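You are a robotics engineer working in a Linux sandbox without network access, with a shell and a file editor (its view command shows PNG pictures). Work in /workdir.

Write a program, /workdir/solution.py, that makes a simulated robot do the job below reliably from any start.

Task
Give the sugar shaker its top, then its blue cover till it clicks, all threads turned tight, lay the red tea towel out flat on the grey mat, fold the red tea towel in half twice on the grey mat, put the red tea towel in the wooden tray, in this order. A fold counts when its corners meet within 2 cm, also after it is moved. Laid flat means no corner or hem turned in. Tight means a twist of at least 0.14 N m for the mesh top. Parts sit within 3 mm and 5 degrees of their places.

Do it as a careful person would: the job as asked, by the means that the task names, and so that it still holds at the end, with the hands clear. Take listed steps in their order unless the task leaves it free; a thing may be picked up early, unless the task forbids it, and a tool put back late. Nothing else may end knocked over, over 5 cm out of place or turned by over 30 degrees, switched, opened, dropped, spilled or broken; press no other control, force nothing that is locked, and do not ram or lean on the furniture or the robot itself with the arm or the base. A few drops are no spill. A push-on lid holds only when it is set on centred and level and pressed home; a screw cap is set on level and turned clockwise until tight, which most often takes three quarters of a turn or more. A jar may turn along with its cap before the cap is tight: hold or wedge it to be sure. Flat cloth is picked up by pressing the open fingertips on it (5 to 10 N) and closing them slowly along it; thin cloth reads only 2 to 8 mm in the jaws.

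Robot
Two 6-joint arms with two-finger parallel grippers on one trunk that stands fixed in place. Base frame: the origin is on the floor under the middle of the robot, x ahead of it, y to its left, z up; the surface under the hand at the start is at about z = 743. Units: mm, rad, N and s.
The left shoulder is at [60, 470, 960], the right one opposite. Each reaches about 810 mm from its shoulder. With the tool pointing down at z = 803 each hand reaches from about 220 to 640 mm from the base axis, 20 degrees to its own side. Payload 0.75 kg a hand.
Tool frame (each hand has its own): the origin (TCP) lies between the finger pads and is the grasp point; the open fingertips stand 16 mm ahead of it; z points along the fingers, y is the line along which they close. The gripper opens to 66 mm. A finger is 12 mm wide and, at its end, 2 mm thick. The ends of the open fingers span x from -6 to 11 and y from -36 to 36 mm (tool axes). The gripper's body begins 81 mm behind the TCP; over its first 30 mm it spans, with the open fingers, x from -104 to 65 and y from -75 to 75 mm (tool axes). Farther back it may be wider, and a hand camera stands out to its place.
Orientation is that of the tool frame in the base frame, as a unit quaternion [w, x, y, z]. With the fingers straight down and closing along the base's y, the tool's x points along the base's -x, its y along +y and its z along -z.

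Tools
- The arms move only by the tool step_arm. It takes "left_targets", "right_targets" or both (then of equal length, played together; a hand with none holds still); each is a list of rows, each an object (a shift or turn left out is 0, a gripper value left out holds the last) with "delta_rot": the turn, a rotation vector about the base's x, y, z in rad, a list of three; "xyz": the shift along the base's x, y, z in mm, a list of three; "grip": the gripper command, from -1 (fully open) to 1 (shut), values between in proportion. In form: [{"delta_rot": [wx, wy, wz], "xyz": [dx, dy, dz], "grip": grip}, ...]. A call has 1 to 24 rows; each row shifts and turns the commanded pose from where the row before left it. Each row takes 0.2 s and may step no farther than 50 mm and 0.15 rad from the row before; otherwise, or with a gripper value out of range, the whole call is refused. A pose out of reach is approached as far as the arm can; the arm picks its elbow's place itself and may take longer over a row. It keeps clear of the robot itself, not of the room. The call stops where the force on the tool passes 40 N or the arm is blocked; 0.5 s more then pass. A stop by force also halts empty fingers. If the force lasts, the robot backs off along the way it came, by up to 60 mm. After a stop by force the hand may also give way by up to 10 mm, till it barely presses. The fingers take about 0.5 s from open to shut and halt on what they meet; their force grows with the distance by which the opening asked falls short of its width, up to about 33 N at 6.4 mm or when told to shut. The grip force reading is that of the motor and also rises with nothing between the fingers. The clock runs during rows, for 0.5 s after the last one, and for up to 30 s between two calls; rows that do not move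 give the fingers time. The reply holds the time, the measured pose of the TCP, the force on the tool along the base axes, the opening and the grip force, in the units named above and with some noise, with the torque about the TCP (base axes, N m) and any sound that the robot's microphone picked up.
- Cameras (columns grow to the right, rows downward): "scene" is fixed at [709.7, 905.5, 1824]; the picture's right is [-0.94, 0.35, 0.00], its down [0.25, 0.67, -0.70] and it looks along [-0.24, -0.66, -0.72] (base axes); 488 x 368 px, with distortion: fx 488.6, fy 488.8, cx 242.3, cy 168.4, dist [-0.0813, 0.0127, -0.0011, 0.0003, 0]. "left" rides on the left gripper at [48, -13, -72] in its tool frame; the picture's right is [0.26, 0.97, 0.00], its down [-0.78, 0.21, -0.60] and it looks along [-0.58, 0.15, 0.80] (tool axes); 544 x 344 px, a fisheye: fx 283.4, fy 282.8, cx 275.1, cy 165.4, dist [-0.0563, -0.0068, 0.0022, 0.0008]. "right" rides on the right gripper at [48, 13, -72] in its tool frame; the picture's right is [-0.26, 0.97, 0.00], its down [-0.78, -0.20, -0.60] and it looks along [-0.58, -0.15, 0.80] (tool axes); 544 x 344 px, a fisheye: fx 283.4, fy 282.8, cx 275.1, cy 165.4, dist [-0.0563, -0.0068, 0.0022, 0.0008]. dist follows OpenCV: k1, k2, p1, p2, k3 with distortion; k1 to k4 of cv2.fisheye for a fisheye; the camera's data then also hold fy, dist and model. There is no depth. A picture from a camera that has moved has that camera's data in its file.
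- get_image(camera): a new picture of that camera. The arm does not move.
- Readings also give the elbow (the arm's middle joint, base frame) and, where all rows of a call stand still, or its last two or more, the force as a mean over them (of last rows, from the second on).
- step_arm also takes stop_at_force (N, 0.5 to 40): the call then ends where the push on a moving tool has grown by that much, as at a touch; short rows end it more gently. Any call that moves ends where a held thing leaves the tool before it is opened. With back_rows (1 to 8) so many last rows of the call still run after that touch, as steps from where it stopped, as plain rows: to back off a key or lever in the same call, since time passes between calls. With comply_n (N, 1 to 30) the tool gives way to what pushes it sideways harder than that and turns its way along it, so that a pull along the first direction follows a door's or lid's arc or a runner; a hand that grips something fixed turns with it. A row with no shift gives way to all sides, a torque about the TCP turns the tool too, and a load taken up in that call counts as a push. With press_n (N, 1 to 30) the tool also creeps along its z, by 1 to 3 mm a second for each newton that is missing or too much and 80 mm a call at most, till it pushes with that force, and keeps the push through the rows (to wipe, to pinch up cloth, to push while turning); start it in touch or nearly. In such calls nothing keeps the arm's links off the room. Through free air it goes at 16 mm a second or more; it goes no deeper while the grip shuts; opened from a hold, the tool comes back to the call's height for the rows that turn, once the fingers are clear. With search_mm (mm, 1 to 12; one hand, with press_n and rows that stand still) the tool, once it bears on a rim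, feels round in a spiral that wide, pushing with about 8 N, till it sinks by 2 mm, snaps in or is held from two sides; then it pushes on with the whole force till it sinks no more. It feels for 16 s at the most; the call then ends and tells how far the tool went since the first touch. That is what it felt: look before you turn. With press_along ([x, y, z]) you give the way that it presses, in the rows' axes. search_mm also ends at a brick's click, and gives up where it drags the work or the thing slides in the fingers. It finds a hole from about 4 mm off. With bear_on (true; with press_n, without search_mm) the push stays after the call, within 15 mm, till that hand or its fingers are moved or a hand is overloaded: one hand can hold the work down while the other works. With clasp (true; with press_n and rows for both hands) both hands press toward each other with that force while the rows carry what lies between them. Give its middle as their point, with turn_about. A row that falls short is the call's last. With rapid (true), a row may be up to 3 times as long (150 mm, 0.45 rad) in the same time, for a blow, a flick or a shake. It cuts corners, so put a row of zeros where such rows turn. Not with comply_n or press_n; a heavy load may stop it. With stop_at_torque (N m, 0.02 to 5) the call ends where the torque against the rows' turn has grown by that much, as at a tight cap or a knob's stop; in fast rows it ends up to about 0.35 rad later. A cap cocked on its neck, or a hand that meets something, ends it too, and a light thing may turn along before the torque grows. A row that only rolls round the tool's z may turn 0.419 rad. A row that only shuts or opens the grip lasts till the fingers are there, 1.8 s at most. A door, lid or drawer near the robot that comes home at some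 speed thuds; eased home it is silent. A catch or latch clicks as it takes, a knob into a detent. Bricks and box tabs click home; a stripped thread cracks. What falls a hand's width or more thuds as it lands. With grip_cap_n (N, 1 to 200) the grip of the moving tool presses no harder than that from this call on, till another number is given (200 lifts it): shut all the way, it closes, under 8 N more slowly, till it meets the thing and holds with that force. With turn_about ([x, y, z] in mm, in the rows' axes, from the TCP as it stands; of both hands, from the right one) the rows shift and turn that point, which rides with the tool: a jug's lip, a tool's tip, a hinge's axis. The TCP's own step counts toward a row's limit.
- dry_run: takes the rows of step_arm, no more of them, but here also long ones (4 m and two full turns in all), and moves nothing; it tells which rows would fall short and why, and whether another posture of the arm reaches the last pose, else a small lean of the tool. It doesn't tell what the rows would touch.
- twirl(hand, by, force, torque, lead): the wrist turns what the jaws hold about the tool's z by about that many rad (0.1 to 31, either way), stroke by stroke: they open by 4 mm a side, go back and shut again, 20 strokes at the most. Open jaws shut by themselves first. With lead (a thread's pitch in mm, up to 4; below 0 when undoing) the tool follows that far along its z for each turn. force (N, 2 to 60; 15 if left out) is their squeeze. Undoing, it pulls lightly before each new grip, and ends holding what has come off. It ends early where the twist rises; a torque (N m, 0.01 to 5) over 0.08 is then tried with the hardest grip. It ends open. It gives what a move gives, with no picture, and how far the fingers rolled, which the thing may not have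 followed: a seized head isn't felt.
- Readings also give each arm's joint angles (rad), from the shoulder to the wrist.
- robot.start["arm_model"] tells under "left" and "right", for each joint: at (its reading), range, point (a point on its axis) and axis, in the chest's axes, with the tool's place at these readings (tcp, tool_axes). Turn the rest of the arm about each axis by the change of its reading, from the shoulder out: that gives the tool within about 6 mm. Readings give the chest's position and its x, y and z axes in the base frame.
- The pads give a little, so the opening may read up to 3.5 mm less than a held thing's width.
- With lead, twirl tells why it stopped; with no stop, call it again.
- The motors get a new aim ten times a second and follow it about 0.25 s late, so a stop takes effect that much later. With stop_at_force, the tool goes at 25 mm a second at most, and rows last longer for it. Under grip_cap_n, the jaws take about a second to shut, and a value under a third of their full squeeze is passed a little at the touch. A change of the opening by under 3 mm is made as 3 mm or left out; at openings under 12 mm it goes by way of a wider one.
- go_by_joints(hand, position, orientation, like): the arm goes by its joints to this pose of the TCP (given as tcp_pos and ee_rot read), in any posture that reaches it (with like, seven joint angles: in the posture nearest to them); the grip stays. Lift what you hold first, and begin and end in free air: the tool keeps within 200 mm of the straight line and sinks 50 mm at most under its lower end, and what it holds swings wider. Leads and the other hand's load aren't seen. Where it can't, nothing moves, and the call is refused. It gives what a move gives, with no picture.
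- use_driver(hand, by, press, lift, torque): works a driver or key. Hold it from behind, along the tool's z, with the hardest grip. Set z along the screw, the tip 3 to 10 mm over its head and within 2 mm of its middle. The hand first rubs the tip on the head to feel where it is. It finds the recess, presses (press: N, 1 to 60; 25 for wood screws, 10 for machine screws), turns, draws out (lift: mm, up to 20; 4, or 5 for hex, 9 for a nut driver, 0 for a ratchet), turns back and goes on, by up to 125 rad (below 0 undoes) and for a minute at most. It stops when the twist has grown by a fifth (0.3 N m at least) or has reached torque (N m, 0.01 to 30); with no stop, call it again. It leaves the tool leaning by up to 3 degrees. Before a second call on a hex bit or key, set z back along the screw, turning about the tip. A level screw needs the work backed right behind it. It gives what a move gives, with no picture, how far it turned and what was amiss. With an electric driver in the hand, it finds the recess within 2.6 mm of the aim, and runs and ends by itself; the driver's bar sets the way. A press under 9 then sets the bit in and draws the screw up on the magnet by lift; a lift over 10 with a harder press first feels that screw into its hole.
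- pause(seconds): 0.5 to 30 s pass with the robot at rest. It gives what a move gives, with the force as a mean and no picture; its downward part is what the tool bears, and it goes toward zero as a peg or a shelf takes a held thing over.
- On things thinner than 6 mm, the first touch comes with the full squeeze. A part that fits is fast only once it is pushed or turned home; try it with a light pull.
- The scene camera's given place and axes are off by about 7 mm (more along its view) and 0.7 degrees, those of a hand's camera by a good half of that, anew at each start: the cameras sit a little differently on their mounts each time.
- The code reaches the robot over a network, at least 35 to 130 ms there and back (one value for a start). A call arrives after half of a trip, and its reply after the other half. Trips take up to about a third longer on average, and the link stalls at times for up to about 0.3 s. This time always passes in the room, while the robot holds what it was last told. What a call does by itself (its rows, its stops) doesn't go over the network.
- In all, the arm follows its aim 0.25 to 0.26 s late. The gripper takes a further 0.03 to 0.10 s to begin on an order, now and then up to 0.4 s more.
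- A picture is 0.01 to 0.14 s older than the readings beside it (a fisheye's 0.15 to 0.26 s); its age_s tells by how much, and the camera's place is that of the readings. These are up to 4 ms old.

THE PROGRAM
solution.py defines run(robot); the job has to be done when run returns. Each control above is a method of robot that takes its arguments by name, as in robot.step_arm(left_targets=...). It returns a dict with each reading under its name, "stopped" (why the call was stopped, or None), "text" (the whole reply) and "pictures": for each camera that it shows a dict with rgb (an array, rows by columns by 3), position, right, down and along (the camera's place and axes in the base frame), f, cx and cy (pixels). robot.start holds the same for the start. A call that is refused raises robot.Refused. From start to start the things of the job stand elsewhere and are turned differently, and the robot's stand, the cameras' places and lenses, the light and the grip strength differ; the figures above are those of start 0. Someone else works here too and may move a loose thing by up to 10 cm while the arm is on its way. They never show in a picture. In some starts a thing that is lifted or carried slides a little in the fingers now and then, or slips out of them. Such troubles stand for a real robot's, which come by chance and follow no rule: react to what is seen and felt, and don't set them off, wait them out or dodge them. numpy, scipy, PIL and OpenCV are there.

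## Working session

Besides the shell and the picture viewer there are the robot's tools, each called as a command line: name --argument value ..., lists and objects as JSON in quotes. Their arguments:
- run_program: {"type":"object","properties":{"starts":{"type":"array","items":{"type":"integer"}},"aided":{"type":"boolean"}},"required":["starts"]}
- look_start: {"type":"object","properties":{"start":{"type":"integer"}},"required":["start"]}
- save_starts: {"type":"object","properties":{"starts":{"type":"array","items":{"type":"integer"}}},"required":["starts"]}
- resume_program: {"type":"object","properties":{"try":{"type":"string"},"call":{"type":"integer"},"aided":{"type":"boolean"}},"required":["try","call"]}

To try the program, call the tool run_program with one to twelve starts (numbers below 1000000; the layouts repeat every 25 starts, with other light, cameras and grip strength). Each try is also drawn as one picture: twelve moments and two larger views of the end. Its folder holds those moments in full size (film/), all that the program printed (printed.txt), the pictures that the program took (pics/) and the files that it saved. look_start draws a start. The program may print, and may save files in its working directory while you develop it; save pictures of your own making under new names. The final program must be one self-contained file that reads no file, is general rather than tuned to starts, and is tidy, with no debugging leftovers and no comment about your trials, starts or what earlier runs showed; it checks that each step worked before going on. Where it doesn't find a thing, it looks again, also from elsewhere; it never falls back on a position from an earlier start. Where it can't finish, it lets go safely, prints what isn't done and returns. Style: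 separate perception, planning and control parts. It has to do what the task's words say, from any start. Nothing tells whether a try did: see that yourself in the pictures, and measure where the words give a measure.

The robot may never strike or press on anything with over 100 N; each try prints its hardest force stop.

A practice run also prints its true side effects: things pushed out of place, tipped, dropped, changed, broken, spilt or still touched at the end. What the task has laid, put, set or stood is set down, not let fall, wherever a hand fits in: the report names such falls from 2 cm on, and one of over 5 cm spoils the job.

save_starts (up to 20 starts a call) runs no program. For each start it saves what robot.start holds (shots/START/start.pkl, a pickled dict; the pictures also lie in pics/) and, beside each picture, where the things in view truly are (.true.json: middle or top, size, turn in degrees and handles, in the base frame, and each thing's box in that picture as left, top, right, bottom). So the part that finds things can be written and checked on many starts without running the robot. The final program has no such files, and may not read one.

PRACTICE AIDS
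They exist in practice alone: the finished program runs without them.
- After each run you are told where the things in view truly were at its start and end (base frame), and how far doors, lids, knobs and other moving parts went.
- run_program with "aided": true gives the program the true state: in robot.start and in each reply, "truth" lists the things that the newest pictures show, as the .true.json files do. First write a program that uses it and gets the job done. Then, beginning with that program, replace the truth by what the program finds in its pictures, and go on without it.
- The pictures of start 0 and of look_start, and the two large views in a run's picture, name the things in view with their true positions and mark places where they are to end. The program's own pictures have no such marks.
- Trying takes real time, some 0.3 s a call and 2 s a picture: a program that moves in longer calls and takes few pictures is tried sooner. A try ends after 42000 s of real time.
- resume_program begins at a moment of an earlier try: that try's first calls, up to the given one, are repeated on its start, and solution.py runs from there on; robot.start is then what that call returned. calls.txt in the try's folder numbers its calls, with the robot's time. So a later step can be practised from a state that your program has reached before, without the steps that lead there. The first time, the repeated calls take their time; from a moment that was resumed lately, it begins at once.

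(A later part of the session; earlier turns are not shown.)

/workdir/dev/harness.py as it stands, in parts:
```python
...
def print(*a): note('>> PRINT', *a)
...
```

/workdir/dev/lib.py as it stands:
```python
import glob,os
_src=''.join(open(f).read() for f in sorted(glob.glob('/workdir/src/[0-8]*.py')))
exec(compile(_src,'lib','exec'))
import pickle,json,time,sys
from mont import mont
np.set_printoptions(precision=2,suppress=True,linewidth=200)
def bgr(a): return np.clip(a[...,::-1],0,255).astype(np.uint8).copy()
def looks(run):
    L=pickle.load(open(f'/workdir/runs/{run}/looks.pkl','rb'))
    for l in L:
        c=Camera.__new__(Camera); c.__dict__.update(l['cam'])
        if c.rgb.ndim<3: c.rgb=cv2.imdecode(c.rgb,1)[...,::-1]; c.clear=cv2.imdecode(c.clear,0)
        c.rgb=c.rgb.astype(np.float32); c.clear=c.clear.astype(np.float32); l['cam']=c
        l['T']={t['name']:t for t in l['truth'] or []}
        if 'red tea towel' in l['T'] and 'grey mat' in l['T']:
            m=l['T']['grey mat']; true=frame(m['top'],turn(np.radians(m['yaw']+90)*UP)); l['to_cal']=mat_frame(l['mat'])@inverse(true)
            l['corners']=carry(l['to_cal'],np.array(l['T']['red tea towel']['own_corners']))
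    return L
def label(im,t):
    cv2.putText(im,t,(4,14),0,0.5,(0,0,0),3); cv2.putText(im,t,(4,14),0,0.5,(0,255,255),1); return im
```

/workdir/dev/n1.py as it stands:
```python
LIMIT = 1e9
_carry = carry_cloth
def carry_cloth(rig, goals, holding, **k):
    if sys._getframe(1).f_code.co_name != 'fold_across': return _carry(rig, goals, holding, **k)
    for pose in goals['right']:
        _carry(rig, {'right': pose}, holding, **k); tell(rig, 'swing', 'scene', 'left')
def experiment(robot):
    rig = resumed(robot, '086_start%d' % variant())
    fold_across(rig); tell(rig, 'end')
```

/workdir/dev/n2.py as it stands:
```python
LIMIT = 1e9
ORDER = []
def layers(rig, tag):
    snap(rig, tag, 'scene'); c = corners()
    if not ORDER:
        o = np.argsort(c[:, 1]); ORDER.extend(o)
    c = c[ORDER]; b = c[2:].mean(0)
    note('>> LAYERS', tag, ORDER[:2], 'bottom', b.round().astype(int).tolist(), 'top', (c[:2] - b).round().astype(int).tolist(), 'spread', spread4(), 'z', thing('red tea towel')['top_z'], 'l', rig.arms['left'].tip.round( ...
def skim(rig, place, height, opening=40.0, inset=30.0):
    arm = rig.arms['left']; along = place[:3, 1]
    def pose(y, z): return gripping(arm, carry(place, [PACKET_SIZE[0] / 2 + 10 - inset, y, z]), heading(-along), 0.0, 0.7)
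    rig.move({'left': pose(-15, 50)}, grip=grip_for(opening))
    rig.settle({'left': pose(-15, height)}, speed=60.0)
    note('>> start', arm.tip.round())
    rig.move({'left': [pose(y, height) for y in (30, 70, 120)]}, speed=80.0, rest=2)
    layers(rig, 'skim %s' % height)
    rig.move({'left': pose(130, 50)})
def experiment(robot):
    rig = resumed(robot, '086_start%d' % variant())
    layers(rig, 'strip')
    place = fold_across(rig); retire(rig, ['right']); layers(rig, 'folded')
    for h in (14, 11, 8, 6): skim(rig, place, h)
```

```bash
cd /workdir/dev && ls -tr | tr '\n' ' '; echo; for v in src_v*; do echo $v $(cat $v/7*fold*.py 2>/dev/null | grep '^def ' | sed 's/def //;s/(.*//' | tr '\n' ' '); done; ls ../runs | sed 's/_start.*//' | uniq -c | awk '{printf "%s:%s ",$2,$1}'
```

```text
layouts.py mont.py e1.py a1.py e2.py base.py a3.py a2.py cam.py calib.pkl a2.txt a4.py a5.py t2.py fviews.pkl t3.py t4.py show.py x1.py x2.py c1.py c2.py k1.py clothx.py x3.py ov.py fm.py x4.py sh2.py f2.py k2.py g.sh f3.py f5.py f4.py last.sh g1.py g2.py g3.py g4.py z.py m1.py a6.py a7.py a8.py m2.py g5.py g6.py s1.py s2.py s3.py sg.sh s4.py p1.py p3.py p2.py names.py build.sh pv.py pv2.py p5.py p7.py p4.py sh.py s5.py p6.py cz.py kin.py k3.py x5.py k5.py k6.py tops.py k7.py k8.py x6.py k10.py x7.py k11.py k12.py f1.py x8.py k9.py b.sh q1.py q2.py k13.py y.py y1.py k4.py trx.py w.py k14.py z1.py ears.py ears2.py ears3.py z2.py src_v1 src_v2 src_v3 src_v4 src_v5 src_v6 src_v7 lib.py z3.py src_v8 z4.py k15.py traystat.py facestat.py v40.py ed.py k16.py offstat.py k17.py x10.py src_v9 src_v10 hooks2.py v42.py stripstat.py v43.py v44.py v45.py pinchstat.py v41.py v46.py v47.py src_v11 r1.py harness.py clean_070.py rp.py v48.py replay.py r2.py v49.py pk.py mkpk.py v50.py foldstat.py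 v51.py v52.py src_v12 v53.py t1.py r3.py src_v13 v54.py u1.py u2.py u3.py u4.py variant u5.py laystat.py tuckstat.py flapstat.py hooks.py x9.py st.sh src_v14 v60.py packets.pkl mkpin.py pins.pkl v61.py pingap.py full.py tuck.pkl v62.py n1.py v63.py n2.py n3.py v64.py n4.py n5.py src_v15 offrig.py n6.py lr.sh n7.py n8.py n9.py n10.py 
src_v1
src_v10 tilted gripping release_crease fold_lengthwise pin_end fold_across packet_corners find_tray shovel_corner put_in_tray check_tray fold_and_store
src_v11 tilted gripping release_crease fold_lengthwise pin_end fold_across inspect_packet find_tray shovel_corner put_in_tray check_tray fold_and_store
src_v12 tilted gripping release_crease fold_lengthwise pin_end fold_across inspect_packet find_tray shovel_corner put_in_tray check_tray fold_and_store
src_v13 tilted gripping release_crease fold_lengthwise pin_end fold_across inspect_packet find_tray shovel_corner put_in_tray check_tray fold_and_store
src_v14 tilted gripping release_crease fold_lengthwise pin_end fold_across inspect_packet find_tray shovel_corner put_in_tray check_tray fold_and_store
src_v15 tilted gripping release_crease fold_lengthwise pin_end fold_across inspect_packet find_tray shovel_corner put_in_tray check_tray fold_and_store
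src_v2
src_v3 fold_lengthwise lower_finger_at take_strip_middle packet_place fold_across packet_corners find_tray put_in_tray
src_v4 crosswise fold_lengthwise take_strip_middle packet_place lay_packet fold_across packet_corners find_tray take_crease put_in_tray
src_v5 crosswise fold_lengthwise take_strip_middle packet_place lay_packet fold_across packet_corners find_tray take_crease put_in_tray
src_v6 gripping release_crease fold_lengthwise pin_end fold_across packet_corners find_tray shovel_corner put_in_tray
src_v7 tilted gripping release_crease fold_lengthwise pin_end fold_across packet_corners find_tray shovel_corner put_in_tray check_tray fold_and_store
src_v8 tilted gripping release_crease fold_lengthwise pin_end fold_across packet_corners find_tray shovel_corner put_in_tray check_tray fold_and_store
src_v9 tilted gripping release_crease fold_lengthwise pin_end fold_across packet_corners find_tray shovel_corner put_in_tray check_tray fold_and_store
003:1 004:3 005:6 006:2 007:6 008:8 009:8 010:1 011:1 012:1 013:1 014:1 015:1 016:1 017:1 018:1 019:1 020:1 021:1 022:1 023:3 024:1 025:2 026:1 027:1 028:2 029:1 030:1 031:1 032:3 033:3 034:8 035:8 036:8 037:8 038:1 039:12 040:12 041:12 042:1 043:1 044:1 045:1 046:1 047:1 048:1 049:1 050:1 051:1 052:1 053:1 054:1 055:1 056:1 057:12 058:1 059:1 060:12 061:10 062:12 063:12 064:12 065:12 066:12 067:1 068:1 069:12 070:12 072:1 073:1 074:1 075:1 076:12 077:1 078:1 079:1 080:1 081:1 082:1 083:1 084:12 085:12 086:12 087:1 088:1 089:1 090:1 091:1 092:1 093:1 094:1 095:1 096:1 097:1 098:1 099:1 100:12 
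```

```bash
cd /workdir/dev && sed -n '/^def lower_finger_at/,/^def packet_corners/p' src_v3/7*fold*.py; echo =====; sed -n '/^def take_strip_middle/,/^def packet_corners/p' src_v5/7*fold*.py; echo ====; for f in f1.py q1.py q2.py; do echo "## $f"; head -c 2500 $f; done
```

```text
def lower_finger_at(point, axes, opening):
    """The pose with these axes that puts the tip of the lower finger at a point."""
    return frame(point - axes[:3, :3] @ (TIP - [0.0, np.copysign(opening / 2, axes[2, 1]), 0.0]), axes[:3, :3])


def take_strip_middle(rig, arm, corners):
    """Raises a ridge of both layers beside the strip's fold, then takes that ridge by its middle."""
    hand = arm.hand
    fold, hems = ((corners[end, "left"].tip + corners[end, "right"].tip) / 2 for end in (-1, 1))
    along = heading(sum(corners[end, "left"].tip - corners[end, "right"].tip for end in (-1, 1)))
    middle, across = (fold + hems) / 2, level_direction(along - np.pi / 2)[:2]
    pinch(rig, {hand: pinch_pose(arm, middle - (length(hems - fold) / 2 - 26) * across, along)}, 62.0, 8.0)
    axes, floor = arm.pose, arm.tip[2]
    rig.move(lifted(rig, [hand], 18.0), speed=60.0, rest=2)
    rig.hold_still([hand], [grip_for(46.0)])
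    rig.settle({hand: [arm.leaned(at_height(middle, floor + height), axes) for height in (18.0, 5.0)]}, speed=60.0)
    rig.hold_still([hand], [SHUT, None])


def packet_place(rig):
    return mat_frame(rig.calibration.mat) @ frame([(TOWEL_SIZE[0] - MAT_SIZE[0]) / 2 + MAT_MARGIN, -130.0, 0.0])


def fold_across(rig, corners):
    """Lifts the strip by its middle and draws it doubled over the table's edge onto the mat; gives the packet's corners."""
    hand, place = "right", packet_place(rig)
    arm = rig.arms[hand]
    retire(rig, [other(hand)])
    take_strip_middle(rig, arm, corners)
    carry_cloth(rig, lifted(rig, [hand], 215.0), [hand], speed=120.0, rest=2)

    def station(x, height, tilt=0.0):
        return {hand: arm.leaned(carry(place, [x, 0.0, height]),
                                 place @ frame(np.zeros(3), turn(tilt * LEFT)) @ facing(hand, np.zeros(3), 0.0))}

    carry_cloth(rig, through(station(BEFORE_TABLE, 220.0), station(BEFORE_TABLE, 90.0), station(-70.0, 60.0, 0.3),
                             station(20.0, 50.0, 0.4), station(60.0, 25.0, 0.5)), [hand], speed=130.0)
    rig.settle(station(70.0, 10.0, 0.5), speed=80.0, tolerance=4.0)
    opened = lower_finger_at(carry(arm.pose, TIP - [0.0, np.copysign(arm.opening / 2, arm.pose[2, 1]), 0.0]), arm.pose, 24.0)
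    rig.move({hand: opened}, grip=grip_for(24.0), speed=40.0, rest=2)
    rig.move({hand: [arm.leaned(arm.tip + shift, opened) for shift in (30 * AHEAD + 5 * UP, 20 * AHEAD + 80 * UP)]}, speed=80.0)
    return packet_corners(rig, place @ frame([-20.0, 0.0, 0.0]))


def packet_corners(rig, place):
=====
def take_strip_middle(rig, arm, corners):
    """Raises a ridge of both layers beside the strip's fold, then takes that ridge by its middle."""
    hand, left, right = arm.hand, corners[1, "left"].tip, corners[1, "right"].tip
    along = heading(left - right)
    across = level_direction(along - np.pi / 2)[:2]
    middle = (left + right) / 2 - STRIP_WIDTH / 2 * across
    pinch(rig, {hand: pinch_pose(arm, middle - (STRIP_WIDTH / 2 - 26) * across, along)}, 62.0, 8.0)
    axes, floor = arm.pose, arm.tip[2]
    rig.move(lifted(rig, [hand], 18.0), speed=60.0, rest=2)
    for height in (RIDGE_HEIGHT(), 6.0, 4.0):
        rig.hold_still([hand], [grip_for(46.0)])
        rig.settle({hand: arm.leaned(at_height(middle, floor + 20), axes)}, tolerance=3.0, speed=60.0)
        rig.move({hand: arm.leaned(at_height(middle, floor + height), axes)}, speed=40.0, rest=2)
        rig.hold_still([hand], [SHUT, None])
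        if arm.opening > TWO_LAYERS:
            return
    raise Failure("the fingers did not get both layers of the folded towel")


def packet_place(rig):
    return mat_frame(rig.calibration.mat) @ frame([(TOWEL_SIZE[0] - MAT_SIZE[0]) / 2 + MAT_MARGIN, -150.0, 0.0])


def lay_packet(rig, arm, place, finish, least_lean=0.0):
    """Draws the hanging packet over the table's edge till the grip is at the finish, and lets go."""

    def station(x, height, tilt=0.0):
        return {arm.hand: crosswise(arm, place, [x, 0.0, height], tilt, least_lean)}

    carry_cloth(rig, through(station(BEFORE_TABLE, 218.0), station(BEFORE_TABLE, 105.0), station(-70.0, 68.0, 0.2),
                             station(finish - 40, 45.0, 0.3), station(finish - 8, 22.0, 0.3)), [arm.hand], speed=130.0)
    rig.settle(station(finish, 10.0, 0.3), tolerance=4.0, speed=60.0)
    rig.move(station(finish + 12, 12.0, 0.3), grip=grip_for(34.0), speed=30.0, rest=2)
    rig.move(station(finish + 20, 70.0, 0.1), speed=80.0)


def fold_across(rig, corners):
    """Lifts the strip by its middle and lays it on the mat doubled; gives the packet's corners."""
    arm, place = rig.arms["right"], packet_place(rig)
    retire(rig, ["left"])
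    take_strip_middle(rig, arm, corners)
    carry_cloth(rig, lifted(rig, [arm.hand], 212.0), [arm.hand], speed=120.0, rest=2)
    lay_packet(rig, arm, place, 62.0)
    return packet_corners(rig, place @ frame([-25.0, 0.0, 0.0]))


def packet_corners(rig, place):
====
## f1.py
from tops import *
def fit_rect(corners,size):
    tips=np.array([c.tip for c in corners.values()]); ideal=np.array([[e,SIDE[h]] for e,h in corners])*size/2
    off=tips-tips.mean(0); a=np.arctan2(np.sum(ideal[:,0]*off[:,1]-ideal[:,1]*off[:,0]),np.sum(ideal*off))
    return tips.mean(0),turn(a*UP)[:2,:2],ideal
for pat in sys.argv[1:]:
  for run in runs(pat):
    for k,g in enumerate(groups(looks(run),'survey')):
        if len(g)<4: continue
        cl=ClothMap([l['cam'] for l in g])
        try: c=cl.corners()
        except Failure as f: print(run,k,f); continue
        m,R,ideal=fit_rect(c,TOWEL_SIZE); loc=(cl.outline-m)@R
        depth=np.min(TOWEL_SIZE/2-abs(loc),1)
        tips=(np.array([x.tip for x in c.values()])-m)@R
        T=g[-1]['corners']; t=g[-1]['T']['red tea towel']
        print(run,k,'depth %.0f'%depth.max(),'res',length(tips-ideal).round(),'blunt',[round(x.bluntness) for x in c.values()],np.r_[side_lengths(c)].round(),'| true',length(T-np.roll(T,-1,0)).round(),(T[:,2]-744).round(),t['top_z'],t['lies_open'])
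## q1.py
from lib import *
ims=[]
for run in ('041_start0','041_start11'):
    L=looks(run); l=[x for x in L if x['name']=='scene' and x['tag']=='find_towel'][0]
    im=cv2.resize(bgr(l['cam'].rgb*1.6),None,fx=1.7,fy=1.7,interpolation=cv2.INTER_CUBIC)
    xe=l['mat'][0]-188
    for z,col in ((740,(0,255,0)),(830,(0,255,255))):
        for x in (xe,160,60):
            p=l['cam'].project(np.array([[x,y,z] for y in np.linspace(-700,700,30)]))*1.7
            cv2.polylines(im,[p.round().astype(np.int32)],False,col,1)
    ims.append(im)
mont(ims,'/workdir/view/a.png',2,1.0)
d=pickle.load(open('/workdir/runs/041_start0/cal.pkl','rb'))
print(d['start']['arm_model']['right'])
## q2.py
from lib import *
# hand pictures that look toward the platform
ims=[]
for run in ('041_start0','041_start11'):
    L=looks(run)
    for i,l in enumerate(L):
        if l['name']=='scene': continue
        c=l['cam']; p=c.project(np.array([[170.,y,800.] for y in np.linspace(-400,400,20)]))
        ok=(p[:,0]>0)&(p[:,0]<544)&(p[:,1]>0)&(p[:,1]<344)
        if ok.sum()>6 and len(ims)<9 and i%2==0:
            im=cv2.resize(bgr(255*(c.rgb/255)**0.6),None,fx=1,fy=1)
            for (x,z),col in (((160,800),(0,255,0)),((190,830),(0,255,255)),((l['mat'][0]-188,740),(255,0,255))):
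                P=np.array([[x,y,z] for y in np.linspace(-600,600,60)],float); p=c.project(P)
                for q in p:
                    if abs(q).max()<2000: cv2.circle(im,tuple(q.round().astype(int)),1,col,-1)
            ims.append(label(im,f"{run} {i} {c.position.round()}"))
mont(ims,'/workdir/view/a.png',3,1.0)
```

```bash
cd /workdir/dev && for f in n1.py n2.py n3.py; do echo "## $f"; sed -n '/^def experiment/,$p' $f | cut -c1-200 | head -24; done; for r in 087 088 089 090 091; do echo $r; grep '>> REL\|>> .*spread' ../runs/${r}_*/log.txt | sed 's/ [lr]:w.*//' | cut -c1-130 | head -14; done
```

```text
## n1.py
def experiment(robot):
    rig = resumed(robot, '086_start%d' % variant())
    fold_across(rig); tell(rig, 'end')
## n2.py
def experiment(robot):
    rig = resumed(robot, '086_start%d' % variant())
    layers(rig, 'strip')
    place = fold_across(rig); retire(rig, ['right']); layers(rig, 'folded')
    for h in (14, 11, 8, 6): skim(rig, place, h)
## n3.py
def experiment(robot):
    rig = resumed(robot, '086_start%d' % variant())
    for hand in HANDS: release_crease(rig, hand, np.array([-1., 0, 0]))
    snap(rig, 'strip', 'scene')
    for hand in HANDS:
        c = near2(rig, hand); tip = c[np.argmax(c[:, 0])]
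        inward = unit([-1, -SIDE[hand] * (0.0 if hand == 'right' else 0.7), 0])
        shovel2(rig, rig.arms[hand], tip - SIDE[hand] * LEFT * (10 if hand == 'right' else 0), inward, -SIDE[hand])
087
[11 452s] >> < pin_end [428.  74. 751.]TRUE [[447, -325, 741], [454, -322, 743], [459, 86, 746], [455, 86, 744]] [8, 409, 4, 412] 
088
[2 440s] >> LAYERS strip [np.int64(0), np.int64(1)] bottom [455, 90, 744] top [[-7, -415, -4], [1, -413, -2]] spread 416.0 z 766.0
[13 454s] >> < pin_end [428.  78. 751.]TRUE [[447, -325, 741], [454, -322, 743], [456, 90, 746], [453, 89, 744]] [8, 413, 4, 415] 
[28 484s] >> LAYERS folded [np.int64(0), np.int64(1)] bottom [448, 96, 745] top [[4, -9, 3], [4, -36, 2]] spread 36.1 z 762.0 l [3
[34 496s] >> LAYERS skim 14 [np.int64(0), np.int64(1)] bottom [447, 97, 745] top [[0, 8, 2], [3, -30, 2]] spread 38.1 z 762.0 l [4
[40 504s] >> LAYERS skim 11 [np.int64(0), np.int64(1)] bottom [388, 168, 745] top [[-5, 8, 2], [16, -22, 2]] spread 37.2 z 764.0 l
[47 513s] >> LAYERS skim 8 [np.int64(0), np.int64(1)] bottom [345, 283, 742] top [[-4, 6, 3], [21, -17, 2]] spread 34.0 z 764.0 l 
[52 520s] >> LAYERS skim 6 [np.int64(0), np.int64(1)] bottom [328, 310, 742] top [[-4, 6, 3], [23, -15, 2]] spread 35.0 z 767.0 l 
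089
[14 453s] >> REL down left w 44.3 tip [443.  82. 749.] [2, 3] [[13, 8, -4], [10, 7, -5]]
[18 456s] >> REL half left w 28.4 tip [444.  82. 748.] [2, 3] [[11, 6, -3], [9, 7, -4]]
[22 458s] >> REL more left w 14.4 tip [442.  81. 747.] [2, 3] [[5, 3, -1], [3, 4, -3]]
[27 462s] >> REL shut left w 0.0 tip [431.  73. 745.] [2, 3] [[-1, -3, 0], [-1, 0, -2]]
[30 464s] >> REL up left w 0.0 tip [413.  60. 797.] [2, 3] [[30, 26, -52], [25, 22, -53]]
[43 497s] >> REL down right w 43.6 tip [ 445. -306.  753.] [0, 1] [[4, -19, -12], [12, -16, -10]]
[47 499s] >> REL half right w 27.0 tip [ 441. -308.  747.] [0, 1] [[6, -18, -6], [14, -15, -7]]
[51 502s] >> REL more right w 16.2 tip [ 436. -308.  748.] [0, 1] [[4, -13, -8], [10, -8, -8]]
[56 506s] >> REL shut right w 1.8 tip [ 429. -309.  749.] [0, 1] [[-11, -4, -8], [-1, -2, -9]]
[59 508s] >> REL up right w 1.8 tip [ 408. -309.  803.] [0, 1] [[27, -24, -62], [-2, -1, -10]]
090
[11 452s] >> < pin_end [430.  72. 751.]TRUE [[447, -325, 741], [454, -322, 743], [461, 86, 746], [457, 86, 744]] [8, 409, 4, 412] 
091
```

```bash
cd /workdir/dev && cat n1.py | head -30 | cut -c1-200; grep '>>' ../runs/087_*/log.txt | cut -c1-200; cat n4.py n5.py | cut -c1-220;  grep '>>' ../runs/090_*/log.txt ../runs/091_*/log.txt -h | cut -c1-170; which gcc cc g++ clang tcc; python3 -c "import mujoco" ; python3 -c "import numba"
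```

```text
LIMIT = 1e9
_carry = carry_cloth
def carry_cloth(rig, goals, holding, **k):
    if sys._getframe(1).f_code.co_name != 'fold_across': return _carry(rig, goals, holding, **k)
    for pose in goals['right']:
        _carry(rig, {'right': pose}, holding, **k); tell(rig, 'swing', 'scene', 'left')
def experiment(robot):
    rig = resumed(robot, '086_start%d' % variant())
    fold_across(rig); tell(rig, 'end')
[11 452s] >> < pin_end [428.  74. 751.]TRUE [[447, -325, 741], [454, -322, 743], [459, 86, 746], [455, 86, 744]] [8, 409, 4, 412] top 764.0 open 0.49 spread 412.1
[15 455s] >> swing [[425, -326, 741], [432, -325, 743], [459, 86, 746], [455, 86, 744]] top 816.0 open 0.48 l:w0.0 tip[427  73 750] c3@31 r:w2.2 tip[ 330 -293  804] c0@119
[19 457s] >> swing [[320, -269, 751], [334, -274, 750], [459, 86, 746], [455, 86, 744]] top 889.0 open 0.37 l:w0.0 tip[427  73 750] c3@31 r:w2.2 tip[ 335 -249  877] c0@129
[23 460s] >> swing [[358, -271, 765], [400, -267, 767], [459, 86, 746], [455, 86, 744]] top 895.0 open 0.36 l:w0.0 tip[427  73 750] c3@31 r:w2.2 tip[ 380 -226  883] c1@125
[27 463s] >> swing [[419, -229, 753], [437, -220, 752], [459, 86, 746], [455, 86, 744]] top 884.0 open 0.34 l:w0.0 tip[427  73 750] c3@31 r:w2.2 tip[ 431 -181  871] c1@126
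[31 465s] >> swing [[494, -181, 744], [500, -162, 744], [459, 86, 746], [455, 86, 744]] top 857.0 open 0.35 l:w0.0 tip[427  73 750] c3@31 r:w2.2 tip[ 469 -111  845] c1@117
[35 468s] >> swing [[537, -55, 744], [516, -71, 744], [459, 86, 746], [455, 86, 744]] top 827.0 open 0.35 l:w0.0 tip[427  73 750] c3@31 r:w2.2 tip[451  -3 816] c2@114
[39 471s] >> swing [[517, 6, 744], [502, -15, 744], [459, 86, 746], [455, 86, 744]] top 804.0 open 0.32 l:w0.0 tip[427  73 750] c3@31 r:w2.2 tip[407  41 794] c3@83
[43 473s] >> swing [[492, 52, 744], [483, 25, 744], [459, 86, 746], [455, 86, 744]] top 797.0 open 0.28 l:w0.0 tip[427  73 750] c3@31 r:w2.2 tip[376  69 787] c3@91
[47 475s] >> swing [[455, 69, 755], [456, 53, 747], [459, 86, 746], [455, 86, 744]] top 783.0 open 0.25 l:w0.0 tip[427  73 750] c0@28 r:w2.2 tip[336  81 773] c0@121
[60 495s] >> end [[455, 85, 747], [455, 56, 747], [457, 88, 745], [454, 87, 744]] top 763.0 open 0.26 l:w0.0 tip[350 595 995] c2@576 r:w14.0 tip[312  89 820] c0@161
LIMIT = 1e9
BASE = [(-25, 130, -3), (10, 105, -3), (45, 72, 2), (65, 55, 6), (77, 45, 9)]
def swing_trials(rig, variants):
    arm = rig.arms["right"]
    start, goal = (at_height(rig.arms[hand].tip, MAT_Z) for hand in ("right", "left"))
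    pivot = frame((start + goal) / 2, turn((heading(goal - start) - np.pi / 2) * UP))
    pivot = shifted(pivot, -CREASE_DEPTH * pivot[:3, 0])
    radius = length(goal - start) / 2
    release_crease(rig, "left", -pivot[:3, 0])
    radii = [radius, pin_end(rig, pivot, radius)]
    def station(angle, height, beyond, lean=0.0, yaw=0.0, tilt=0.0):
        azimuth = heading(pivot[:3, 0]) + np.radians(angle)
        side, reach = np.clip(-(angle + 40) / 45, -1, 1), np.interp(angle, (0, 75), radii) + beyond
        tip = (pivot[:3, 3] + np.sqrt(reach ** 2 - height ** 2) * level_direction(azimuth)
               + side * CREASE_DEPTH * level_direction(azimuth + np.pi / 2) + height * UP)
        return {arm.hand: gripping(arm, tip, azimuth + yaw, tilt - 0.4 * np.clip(angle / 60, 0, 1), SWING_LEAN + lean)}
    carry_cloth(rig, through(*[station(*p) for p in SWING[0][:3]]), [arm.hand], speed=110.0)
    for name, route, speed in variants:
        try: poses = through(*[station(*p) for p in route])
        except Failure: note('>> SW', name, 'no reach'); continue
        carry_cloth(rig, poses, [arm.hand], speed=speed, rest=2)
        snap(rig, name, 'scene'); c = corners()
        F = turn(np.radians(route[-1][0] - 88.6) * UP); q = (carry(inverse(pivot), c[RIGHT]) @ F)[:, :2] - carry(inverse(pivot), c[[k for k in range(4) if k not in RIGHT]]).mean(0)[:2]
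        note('>> SW', name, 'outer', q[0].round(), 'inner', q[1].round(), 'diff', (q[1] - q[0]).round())
        carry_cloth(rig, through(*[station(*p) for p in ((60, 100, -3), (20, 135, -3), (-40, 140, -3), (-88, 135, -3), (-90, 100, -3), (-88, 135, -3), (-60, 140, -3))]), [arm.hand], speed=150.0, rest=2)
def with_(route, **k):
    return [(*p, *[k.get(n, 0.0) * np.clip((p[1] - 45) / 60, 0, 1) for n in ('lean', 'yaw', 'tilt')]) for p in route]
RIGHT = [0, 1]
EARLY = [(-45, 125, -3), (-10, 90, -3), (25, 65, 0), (65, 48, 6), (77, 45, 9)]
LATE = [(-25, 140, -3), (5, 135, -3), (35, 110, -1), (60, 72, 4), (77, 45, 9)]
STEEP = [(-25, 130, -3), (0, 105, -3), (20, 50, 0), (45, 35, 2), (65, 35, 6), (77, 45, 9)]
VARS = [('base', BASE, 110), ('fast', BASE, 240), ('lean+', with_(BASE, lean=0.5), 110), ('early', EARLY, 110), ('late', LATE, 110), ('steep', STEEP, 110),
        ('base', BASE, 110), ('yaw+', with_(BASE, yaw=0.6), 110), ('yaw-', with_(BASE, yaw=-0.6), 110), ('tilt-', with_(BASE, tilt=-0.5), 110), ('lean-', with_(BASE, lean=-0.4), 110), ('base', BASE, 110)]
def experiment(robot):
    swing_trials(resumed(robot, '086_start%d' % variant()), VARS)
[11 452s] >> < pin_end [430.  72. 751.]TRUE [[447, -325, 741], [454, -322, 743], [461, 86, 746], [457, 86, 744]] [8, 409, 4, 412] top 764.0 open 0.5 spread 412.1
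[14 460s] >> SW base outer [ 0. -6.] inner [ -3. -33.] diff [ -4. -27.]
[18 474s] >> SW fast outer [-1. -0.] inner [ -5. -31.] diff [ -4. -30.]
[22 487s] >> SW lean+ outer [-2. -2.] inner [-13. -26.] diff [-12. -24.]
[26 500s] >> SW early outer [-2. -9.] inner [-14. -30.] diff [-12. -21.]
[30 514s] >> SW late outer [-2. -2.] inner [-56. -90.] diff [-54. -87.]
[36 530s] >> SW steep outer [-13.   6.] inner [-22. -28.] diff [-10. -34.]
[40 543s] >> SW base outer [-8. -4.] inner [-32. -60.] diff [-24. -56.]
[45 558s] >> SW yaw+ outer [-6. -6.] inner [-55. -88.] diff [-49. -81.]
[50 573s] >> SW yaw- outer [ -5. -15.] inner [-40. -70.] diff [-35. -55.]
[54 586s] >> SW tilt- outer [ -6. -12.] inner [-51. -86.] diff [-45. -74.]
[59 600s] >> SW lean- outer [ -6. -11.] inner [-50. -89.] diff [-44. -78.]
[63 614s] >> SW base outer [-4. -5.] inner [-50. -86.] diff [-46. -81.]which: no gcc in (/usr/local/sbin:/usr/local/bin:/usr/sbin:/usr/bin:/sbin:/bin)
which: no cc in (/usr/local/sbin:/usr/local/bin:/usr/sbin:/usr/bin:/sbin:/bin)
which: no g++ in (/usr/local/sbin:/usr/local/bin:/usr/sbin:/usr/bin:/sbin:/bin)
which: no clang in (/usr/local/sbin:/usr/local/bin:/usr/sbin:/usr/bin:/sbin:/bin)
which: no tcc in (/usr/local/sbin:/usr/local/bin:/usr/sbin:/usr/bin:/sbin:/bin)
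Traceback (most recent call last):
  File "<string>", line 1, in <module>
    import numba
ModuleNotFoundError: No module named 'numba'
```

```bash
cd /tmp && python3 -c "import mujoco; print(mujoco.__version__)"; nproc
```

```text
3.10.0
2
```

```bash
cd /workdir/dev && for f in f2 f3 f4 f5 g1 g2 g3 g4 g5 g6 k2 k3; do echo "## $f $(wc -l < $f.py)"; grep -n '^def \|^#' $f.py | cut -c1-110 | tr '\n' ';'; echo; done; sed -n '/^def experiment/,$p' f3.py | cut -c1-190 | head -30
```

```text
## f2 25
1:def experiment(robot):;
## f3 19
1:def experiment(robot):;
## f4 28
1:def spread4(): ;3:def experiment(robot):;
## f5 21
1:def experiment(robot):;
## g1 25
1:def finger_pose(point, axes, opening):;5:def scoop_pose(arm, point, azimuth, lean, opening):;9:def experiment(robot):;
## g2 33
1:def experiment(robot):;
## g3 18
1:def experiment(robot):;
## g4 20
1:def experiment(robot):;
## g5 35
1:def experiment(robot):;
## g6 18
1:def experiment(robot):;
## k2 12

## k3 11
4:def rolled(p,r): return tip_pose(carry(p,TIP),p[:3,:3]@turn(r*UP));
def experiment(robot):
    rig = resumed(robot, '009_start1'); note('variant', V)
    tell(rig, 'start'); c = corners(); n = named_corners()
    X, Y = np.eye(3)[:2]; arms = rig.arms
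    op = float(V[0]); poses = {}
    for h in HANDS:
        far, near = c[n['far', h]], c[n['near', h]]; way = unit(at_height(far - near, 0))
        poses[h] = pinch_pose(arms[h], far - 140 * way - SIDE[h] * 13 * Y, heading(way))
    pinch2(rig, poses, {h: np.zeros(3) for h in HANDS}, op)
    a = {h: arms[h].tip for h in HANDS}; ax = {h: arms[h].pose[:3, :3] for h in HANDS}
    def st(x, z, tilt=0.0):
        return {h: tip_pose([x, a[h][1], MAT_Z + z], turn(-Y * tilt) @ ax[h]) for h in HANDS}
    x0 = np.mean([a[h][0] for h in HANDS])
    rig.move(through(st(x0, 60), st(x0 + 20, 160), st(x0 + 60, 160)), speed=120.0, rest=3); tell(rig, 'top', 'scene', 'left', 'right')
    rig.move(through(st(500, 120), st(440, 90), st(390, 50, 0.2), st(340, 18, 0.4)), speed=100.0)
    rig.settle(st(320, 8, 0.4), speed=80.0, tolerance=3.0); tell(rig, 'placed', 'left', 'right')
    rig.hold_still(HANDS, [grip_for(14)]); tell(rig, 'opened', 'left', 'right')
    rig.move({h: shifted(arms[h].pose, 70 * UP - 25 * X) for h in HANDS}, speed=80.0, rest=2); tell(rig, 'lifted', 'left', 'right')
    survey(rig); tell(rig, 'end'); c = corners(); note('>> GAPS', [(c[n['far', h]] - c[n['near', h]]).round() for h in HANDS])
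```

```bash
cd /workdir/dev && cat f4.py f5.py | cut -c1-210; for r in 012 013 014 015; do echo $r; grep -h '>>' ../runs/${r}_*/log.txt | cut -c1-215 | head -7; done
```

```text
def spread4(): 
    c = corners(); return max(length(a - b) for a in c for b in c).round(1)
def experiment(robot):
    rig = resumed(robot, '009_start1'); note('variant', V)
    tell(rig, 'start'); c = corners()
    X, Y = np.eye(3)[:2]; arms = rig.arms; h = 'right'; arm = arms[h]
    op, force, inset = map(float, V[:3])
    le, ri = c[c[:, 1] > c[:, 1].mean()].mean(0), c[c[:, 1] < c[:, 1].mean()].mean(0); way = unit(at_height(le - ri, 0))
    pose = shifted(pinch_pose(arm, (le + ri) / 2 - inset * X, heading(way)), 2 * UP)
    rig.move({'left': facing('left', [500, 330, 900], 1.0, 1.9), h: shifted(pose, 40 * UP)}, grip=grip_for(op))
    rig.settle({h: shifted(pose, 15 * UP)}, tolerance=2.5, speed=120.0)
    rig.move({h: pose}, speed=60.0)
    rig.hold_still([h], [None] * 3, press_n=force)
    slide_grip(rig, {h: np.zeros(3)}, op, 0, 12, press_n=force); w = arm.opening
    rig.hold_still([h], [grip_for(w + 4), SHUT, None]); note('closed', w, arm.opening, rig.reply[h + '_grasp_force'])
    tell(rig, 'pinched', h); note('>> moved', (corners() - c)[:, :2].round().tolist())
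    a = arm.tip; ax = arm.pose[:3, :3]
    def st(y, z, tilt=0.0):
        return {h: arm.leaned([a[0], a[1] + y, MAT_Z + z], frame(a, turn(X * tilt) @ ax))}
    rig.move(st(0, 80), speed=100.0, rest=2); tell(rig, 'top', 'left', 'right')
    rig.move(st(0, 150), speed=100.0, rest=2); tell(rig, 'top', 'left', 'right')
    rig.move(st(0, 260), speed=100.0, rest=3); tell(rig, 'top', 'left', 'right')
    if spread4() > 110: return
    rig.move(through(st(70, 260), st(60, 215), st(-10, 150), st(-80, 80, 0.2), st(-140, 22, 0.4)), speed=100.0)
    rig.settle(st(-160, 10, 0.4), speed=80.0, tolerance=3.0); tell(rig, 'placed', 'right'); note('>> spread', spread4())
    rig.hold_still([h], [grip_for(18)])
    rig.move({h: shifted(arm.pose, 70 * UP - 25 * Y)}, speed=80.0, rest=2)
    survey(rig); tell(rig, 'end'); note('>> spread', spread4())
def experiment(robot):
    rig = resumed(robot, '009_start1'); note('variant', V)
    tell(rig, 'start'); c0 = c = corners()
    X, Y = np.eye(3)[:2]; arms = rig.arms; h = 'right'; arm = arms[h]
    retire(rig, ['left'])
    for op, force, inset in [(50, 7, 122), (64, 7, 122), (64, 7, 105), (64, 7, 88), (64, 16, 88), (64, 7, 70), (64, 20, 70), (64, 20, 20)]:
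        c = corners()
        le, ri = c[c[:, 1] > c[:, 1].mean()].mean(0), c[c[:, 1] < c[:, 1].mean()].mean(0); way = unit(at_height(le - ri, 0))
        poses = {h: shifted(pinch_pose(arm, (le + ri) / 2 - inset * X, heading(way)), 2 * UP)}
        rig.move({h: shifted(p, 35 * UP) for h, p in poses.items()}, grip=grip_for(op))
        rig.settle({h: shifted(p, 15 * UP) for h, p in poses.items()}, speed=80.0, tolerance=3.0)
        rig.move(poses, speed=60.0)
        rig.hold_still(list(poses), [None] * 3, press_n=force)
        slide_grip(rig, {h: np.zeros(3)}, op, 0, 10, press_n=force); w = arm.opening
        rig.hold_still(list(poses), [grip_for(w + 5), SHUT, None])
        rig.move({'left': facing('left', [arm.tip[0] + 60, arm.tip[1] + 170, 800], 0.6, 1.9)}, rest=3)
        snap(rig, f'p', 'left', 'right')
        note('>> PINCH', op, force, inset, 'w', w, arm.opening, rig.reply[h + '_grasp_force'], 'moved', (corners() - c)[:, :2].round().tolist(), thing('red tea towel')['top_z'])
        slide_grip(rig, {h: np.zeros(3)}, 0, op, 6, press_n=3.0)
        rig.move({h: shifted(arms[h].pose, 45 * UP)}, speed=120.0)
        snap(rig, 'after', 'scene'); note('>>   AFTER', (corners() - c0)[:, :2].round().tolist(), thing('red tea towel')['top_z'])
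012
[2 247s] >> start [[576, 247, 747], [311, 241, 744], [292, -154, 744], [574, -163, 755]] top 757.0 open 0.97 l:w65.6 tip[292.6 210.8 930.2] r:w66.0 tip[ 293.  -116.6  930.6]
[14 262s] >> pinched [[545, 249, 744], [316, 248, 744], [302, -163, 744], [545, -163, 744]] top 762.0 open 0.89 l:w2.4 tip[530.4 235.4 745. ] r:w2.8 tip[ 527.9 -152.1  745.5]
[17 265s] >> top [[452, 251, 787], [316, 248, 744], [299, -161, 744], [443, -165, 792]] top 820.0 open 0.58 l:w2.4 tip[438.1 236.3 800. ] r:w2.8 tip[ 427.8 -153.6  804.7]
[20 268s] >> placed [[386, 251, 748], [316, 248, 744], [299, -160, 744], [373, -163, 749]] top 769.0 open 0.5 l:w2.4 tip[367.9 235.2 754.5] r:w2.8 tip[ 355.3 -150.7  754.3]
[24 270s] >> opened [[388, 247, 751], [315, 248, 744], [299, -161, 744], [377, -158, 754]] top 766.0 open 0.5 l:w13.6 tip[367.7 234.6 754.4] r:w13.6 tip[ 354.4 -151.3  753.6]
[27 272s] >> lifted [[383, 249, 755], [315, 248, 744], [299, -161, 744], [373, -159, 759]] top 759.0 open 0.5 l:w13.6 tip[367.9 235.2 825.4] r:w13.6 tip[ 353.2 -151.9  821.7]
[31 276s] >> end [[383, 249, 755], [315, 248, 744], [299, -161, 744], [373, -159, 759]] top 759.0 open 0.5 l:w65.6 tip[290.5 210.7 928.2] r:w65.6 tip[ 293.8 -114.4  930.3]
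013
[2 247s] >> start [[576, 247, 747], [311, 241, 744], [292, -154, 744], [574, -163, 755]] top 757.0 open 0.97 l:w65.6 tip[292.6 210.8 930.2] r:w66.0 tip[ 293.  -116.6  930.6]
[13 262s] >> pinched [[580, 212, 744], [312, 246, 744], [299, -160, 744], [581, -126, 744]] top 761.0 open 0.92 l:w2.4 tip[569.8 197.6 745.1] r:w2.4 tip[ 567.1 -111.8  746.8]
[16 265s] >> top [[452, 215, 826], [308, 245, 744], [281, -155, 744], [444, -126, 827]] top 857.0 open 0.52 l:w2.4 tip[434.4 204.7 835.9] r:w2.4 tip[ 425.5 -119.6  838.8]
[22 270s] >> placed [[346, 225, 763], [308, 246, 744], [280, -154, 744], [329, -134, 783]] top 799.0 open 0.39 l:w3.2 tip[325.  214.7 763.2] r:w2.8 tip[ 311.6 -118.8  780.3]
[26 272s] >> opened [[353, 224, 760], [303, 254, 744], [280, -156, 744], [337, -145, 750]] top 764.0 open 0.39 l:w14.0 tip[327.7 253.7 751. ] r:w14.0 tip[ 320.3 -151.   768.4]
[29 275s] >> lifted [[354, 226, 760], [300, 254, 744], [280, -154, 744], [337, -142, 750]] top 764.0 open 0.4 l:w14.0 tip[329.1 257.3 819.9] r:w14.0 tip[ 319.9 -155.3  835.8]
[33 279s] >> end [[354, 226, 760], [300, 254, 744], [280, -154, 744], [337, -142, 750]] top 764.0 open 0.4 l:w66.0 tip[290.4 209.1 930.2] r:w65.6 tip[ 293.8 -114.6  932.6]
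014
[2 247s] >> start [[576, 247, 747], [311, 241, 744], [292, -154, 744], [574, -163, 755]] top 757.0 open 0.97 l:w65.6 tip[292.6 210.8 930.2] r:w66.0 tip[ 293.  -116.6  930.6]
[13 267s] >> pinched [[560, 249, 746], [327, 247, 744], [316, -162, 744], [555, -160, 755]] top 761.0 open 0.89 l:w2.4 tip[439.3 228.5 745. ] r:w2.4 tip[ 438.5 -143.9  745.8]
[17 270s] >> top [[498, 246, 765], [490, 245, 768], [487, -161, 760], [502, -159, 766]] top 906.0 open 0.11 l:w2.4 tip[493.7 231.7 890.2] r:w2.4 tip[ 491.1 -149.1  887. ]
[21 275s] >> placed [[442, 248, 746], [437, 250, 744], [444, -164, 750], [440, -163, 757]] top 765.0 open 0.5 l:w2.4 tip[319.4 228.1 750.1] r:w2.4 tip[ 319.4 -144.7  749.1]
[25 278s] >> opened [[442, 248, 747], [437, 250, 744], [444, -164, 750], [440, -163, 757]] top 760.0 open 0.51 l:w14.4 tip[318.6 227.2 750.3] r:w14.4 tip[ 319.2 -144.9  748.6]
[28 280s] >> lifted [[442, 248, 747], [437, 250, 744], [444, -164, 750], [440, -163, 757]] top 757.0 open 0.51 l:w14.4 tip[291.8 231.1 815.9] r:w14.4 tip[ 292.9 -145.2  817.4]
[32 284s] >> end [[442, 248, 747], [437, 250, 744], [444, -164, 750], [440, -163, 757]] top 757.0 open 0.51 l:w65.6 tip[292.1 211.5 929. ] r:w66.0 tip[ 292.2 -116.1  929.7]
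015
[2 285s] >> start [[442, 248, 747], [437, 250, 744], [444, -164, 750], [440, -163, 757]] top 757.0 open 0.51 l:w65.6 tip[292.2 211.3 929. ] r:w66.0 tip[ 292.1 -116.1  929.6]
[11 305s] >> pinched [[445, 234, 748], [435, 247, 744], [443, -145, 750], [440, -143, 757]] top 782.0 open 0.46 l:w65.6 tip[ 335.9  598.8 1002.5] r:w2.0 tip[399.9  45.1 748. ]
[16 313s] >> top [[447, 54, 761], [398, 142, 744], [393, -68, 748], [440, 11, 758]] top 964.0 open 0.17 l:w65.6 tip[551.5 274.8 927.7] r:w2.0 tip[392.6  35.7 949.5]
[21 321s] >> placed [[487, 62, 744], [342, 123, 747], [391, 0, 744], [463, 64, 744]] top 792.0 open 0.27 l:w65.6 tip[551.4 274.6 927.7] r:w2.0 tip[ 399.3 -116.2  752.6]
[21 321s] >> spread 157.6
[25 323s] >> opened [[488, 63, 744], [343, 124, 744], [391, 0, 744], [464, 65, 744]] top 791.0 open 0.28 l:w65.6 tip[551.4 274.6 927.7] r:w18.0 tip[ 399.3 -117.   752. ]
[28 326s] >> lifted [[488, 63, 744], [343, 124, 744], [391, 0, 744], [464, 65, 744]] top 791.0 open 0.28 l:w65.6 tip[551.4 274.6 927.7] r:w18.0 tip[ 401.3 -140.9  821.3]
```

```bash
cd /workdir && grep -h '>> PINCH\|>> moved' runs/01[5-9]_*/log.txt runs/02[0-2]_*/log.txt | cut -c1-200 | head -14; for d in runs/100_*; do echo $d $(grep -m1 FLAT $d/log.txt | cut -c1-60); done; grep -n "FLAT" -B3 runs/100_start254/log.txt | cut -c1-250
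```

```text
[12 304s] >> PINCH 50 7 122 w 2.0 2.0 30.1 moved [[-16.0, -3.0], [-13.0, -1.0], [-13.0, 12.0], [-14.0, 12.0]] 762.0
[26 324s] >> PINCH 64 7 122 w 1.6 1.6 29.9 moved [[-33.0, -17.0], [-33.0, -16.0], [-1.0, -4.0], [-1.0, -4.0]] 768.0
[40 345s] >> PINCH 64 7 105 w 2.0 2.4 23.8 moved [[-2.0, -2.0], [-3.0, -1.0], [-7.0, 9.0], [-7.0, 9.0]] 771.0
[53 362s] >> PINCH 64 7 88 w 12.8 2.8 29.8 moved [[-15.0, -9.0], [-15.0, -6.0], [-2.0, 4.0], [-2.0, 4.0]] 770.0
[67 392s] >> PINCH 64 16 88 w 4.0 3.2 14.2 moved [[-3.0, -0.0], [-3.0, -0.0], [-3.0, 4.0], [-3.0, 6.0]] 772.0
[80 413s] >> PINCH 64 7 70 w 4.0 3.6 18.1 moved [[-15.0, -16.0], [-15.0, -13.0], [-0.0, 3.0], [-1.0, 4.0]] 768.0
[94 436s] >> PINCH 64 20 70 w 4.0 3.6 23.4 moved [[-3.0, -3.0], [-3.0, -1.0], [-4.0, 9.0], [-4.0, 10.0]] 768.0
[107 460s] >> PINCH 64 20 20 w 4.4 3.2 19.8 moved [[17.0, -23.0], [7.0, -12.0], [5.0, 21.0], [7.0, 24.0]] 779.0
[10 308s] >> moved [[1.0, -16.0], [1.0, -15.0], [-11.0, 20.0], [-7.0, 35.0]]
[13 306s] >> moved [[-10.0, -5.0], [-9.0, -2.0], [-18.0, 13.0], [-18.0, 13.0]]
runs/100_start251 [132 218s] >> < smooth_towel FLAT
runs/100_start252 [150 236s] >> < smooth_towel FLAT
runs/100_start253 [251 390s] >> < smooth_towel FLAT
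runs/100_start254 [151 236s] >> < smooth_towel FLAT
runs/100_start255 [148 240s] >> < smooth_towel FLAT
runs/100_start256
runs/100_start257 [154 235s] >> < smooth_towel FLAT
runs/100_start258 [146 236s] >> < smooth_towel FLAT
runs/100_start259 [149 240s] >> < smooth_towel FLAT
runs/100_start260 [167 283s] >> < smooth_towel FLAT
runs/100_start262 [136 232s] >> < smooth_towel FLAT
runs/100_start288 [134 220s] >> < smooth_towel FLAT
147-[150 236s] look 31 left survey can [657, -384, 781] y-100 t0 | top [618, -460, 750] y-96 t0 | cover [580, 264, 746] y-94 t0 | towel own [[282, -241, 748], [564, -257, 744], [575, 155, 744], [290, 170, 744]] top 751.0 open 0.98
148-[151 236s] look 32 right survey can [657, -384, 781] y-100 t0 | top [618, -460, 750] y-96 t0 | cover [580, 264, 746] y-94 t0 | towel own [[282, -241, 748], [564, -257, 744], [575, 155, 744], [290, 170, 744]] top 751.0 open 0.98
149-[151 236s] >> SURVEY miss 4 dent 3 [3, 0, 0, 3] [[282.0, 280.0], [410.0, 408.0]] TRUE [[278, -242, 748], [560, -258, 744], [571, 153, 744], [286, 168, 744]] [282, 412, 285, 411] top 751.0 open 0.98 spread 507.4
150:[151 236s] >> < smooth_towel FLAT
```

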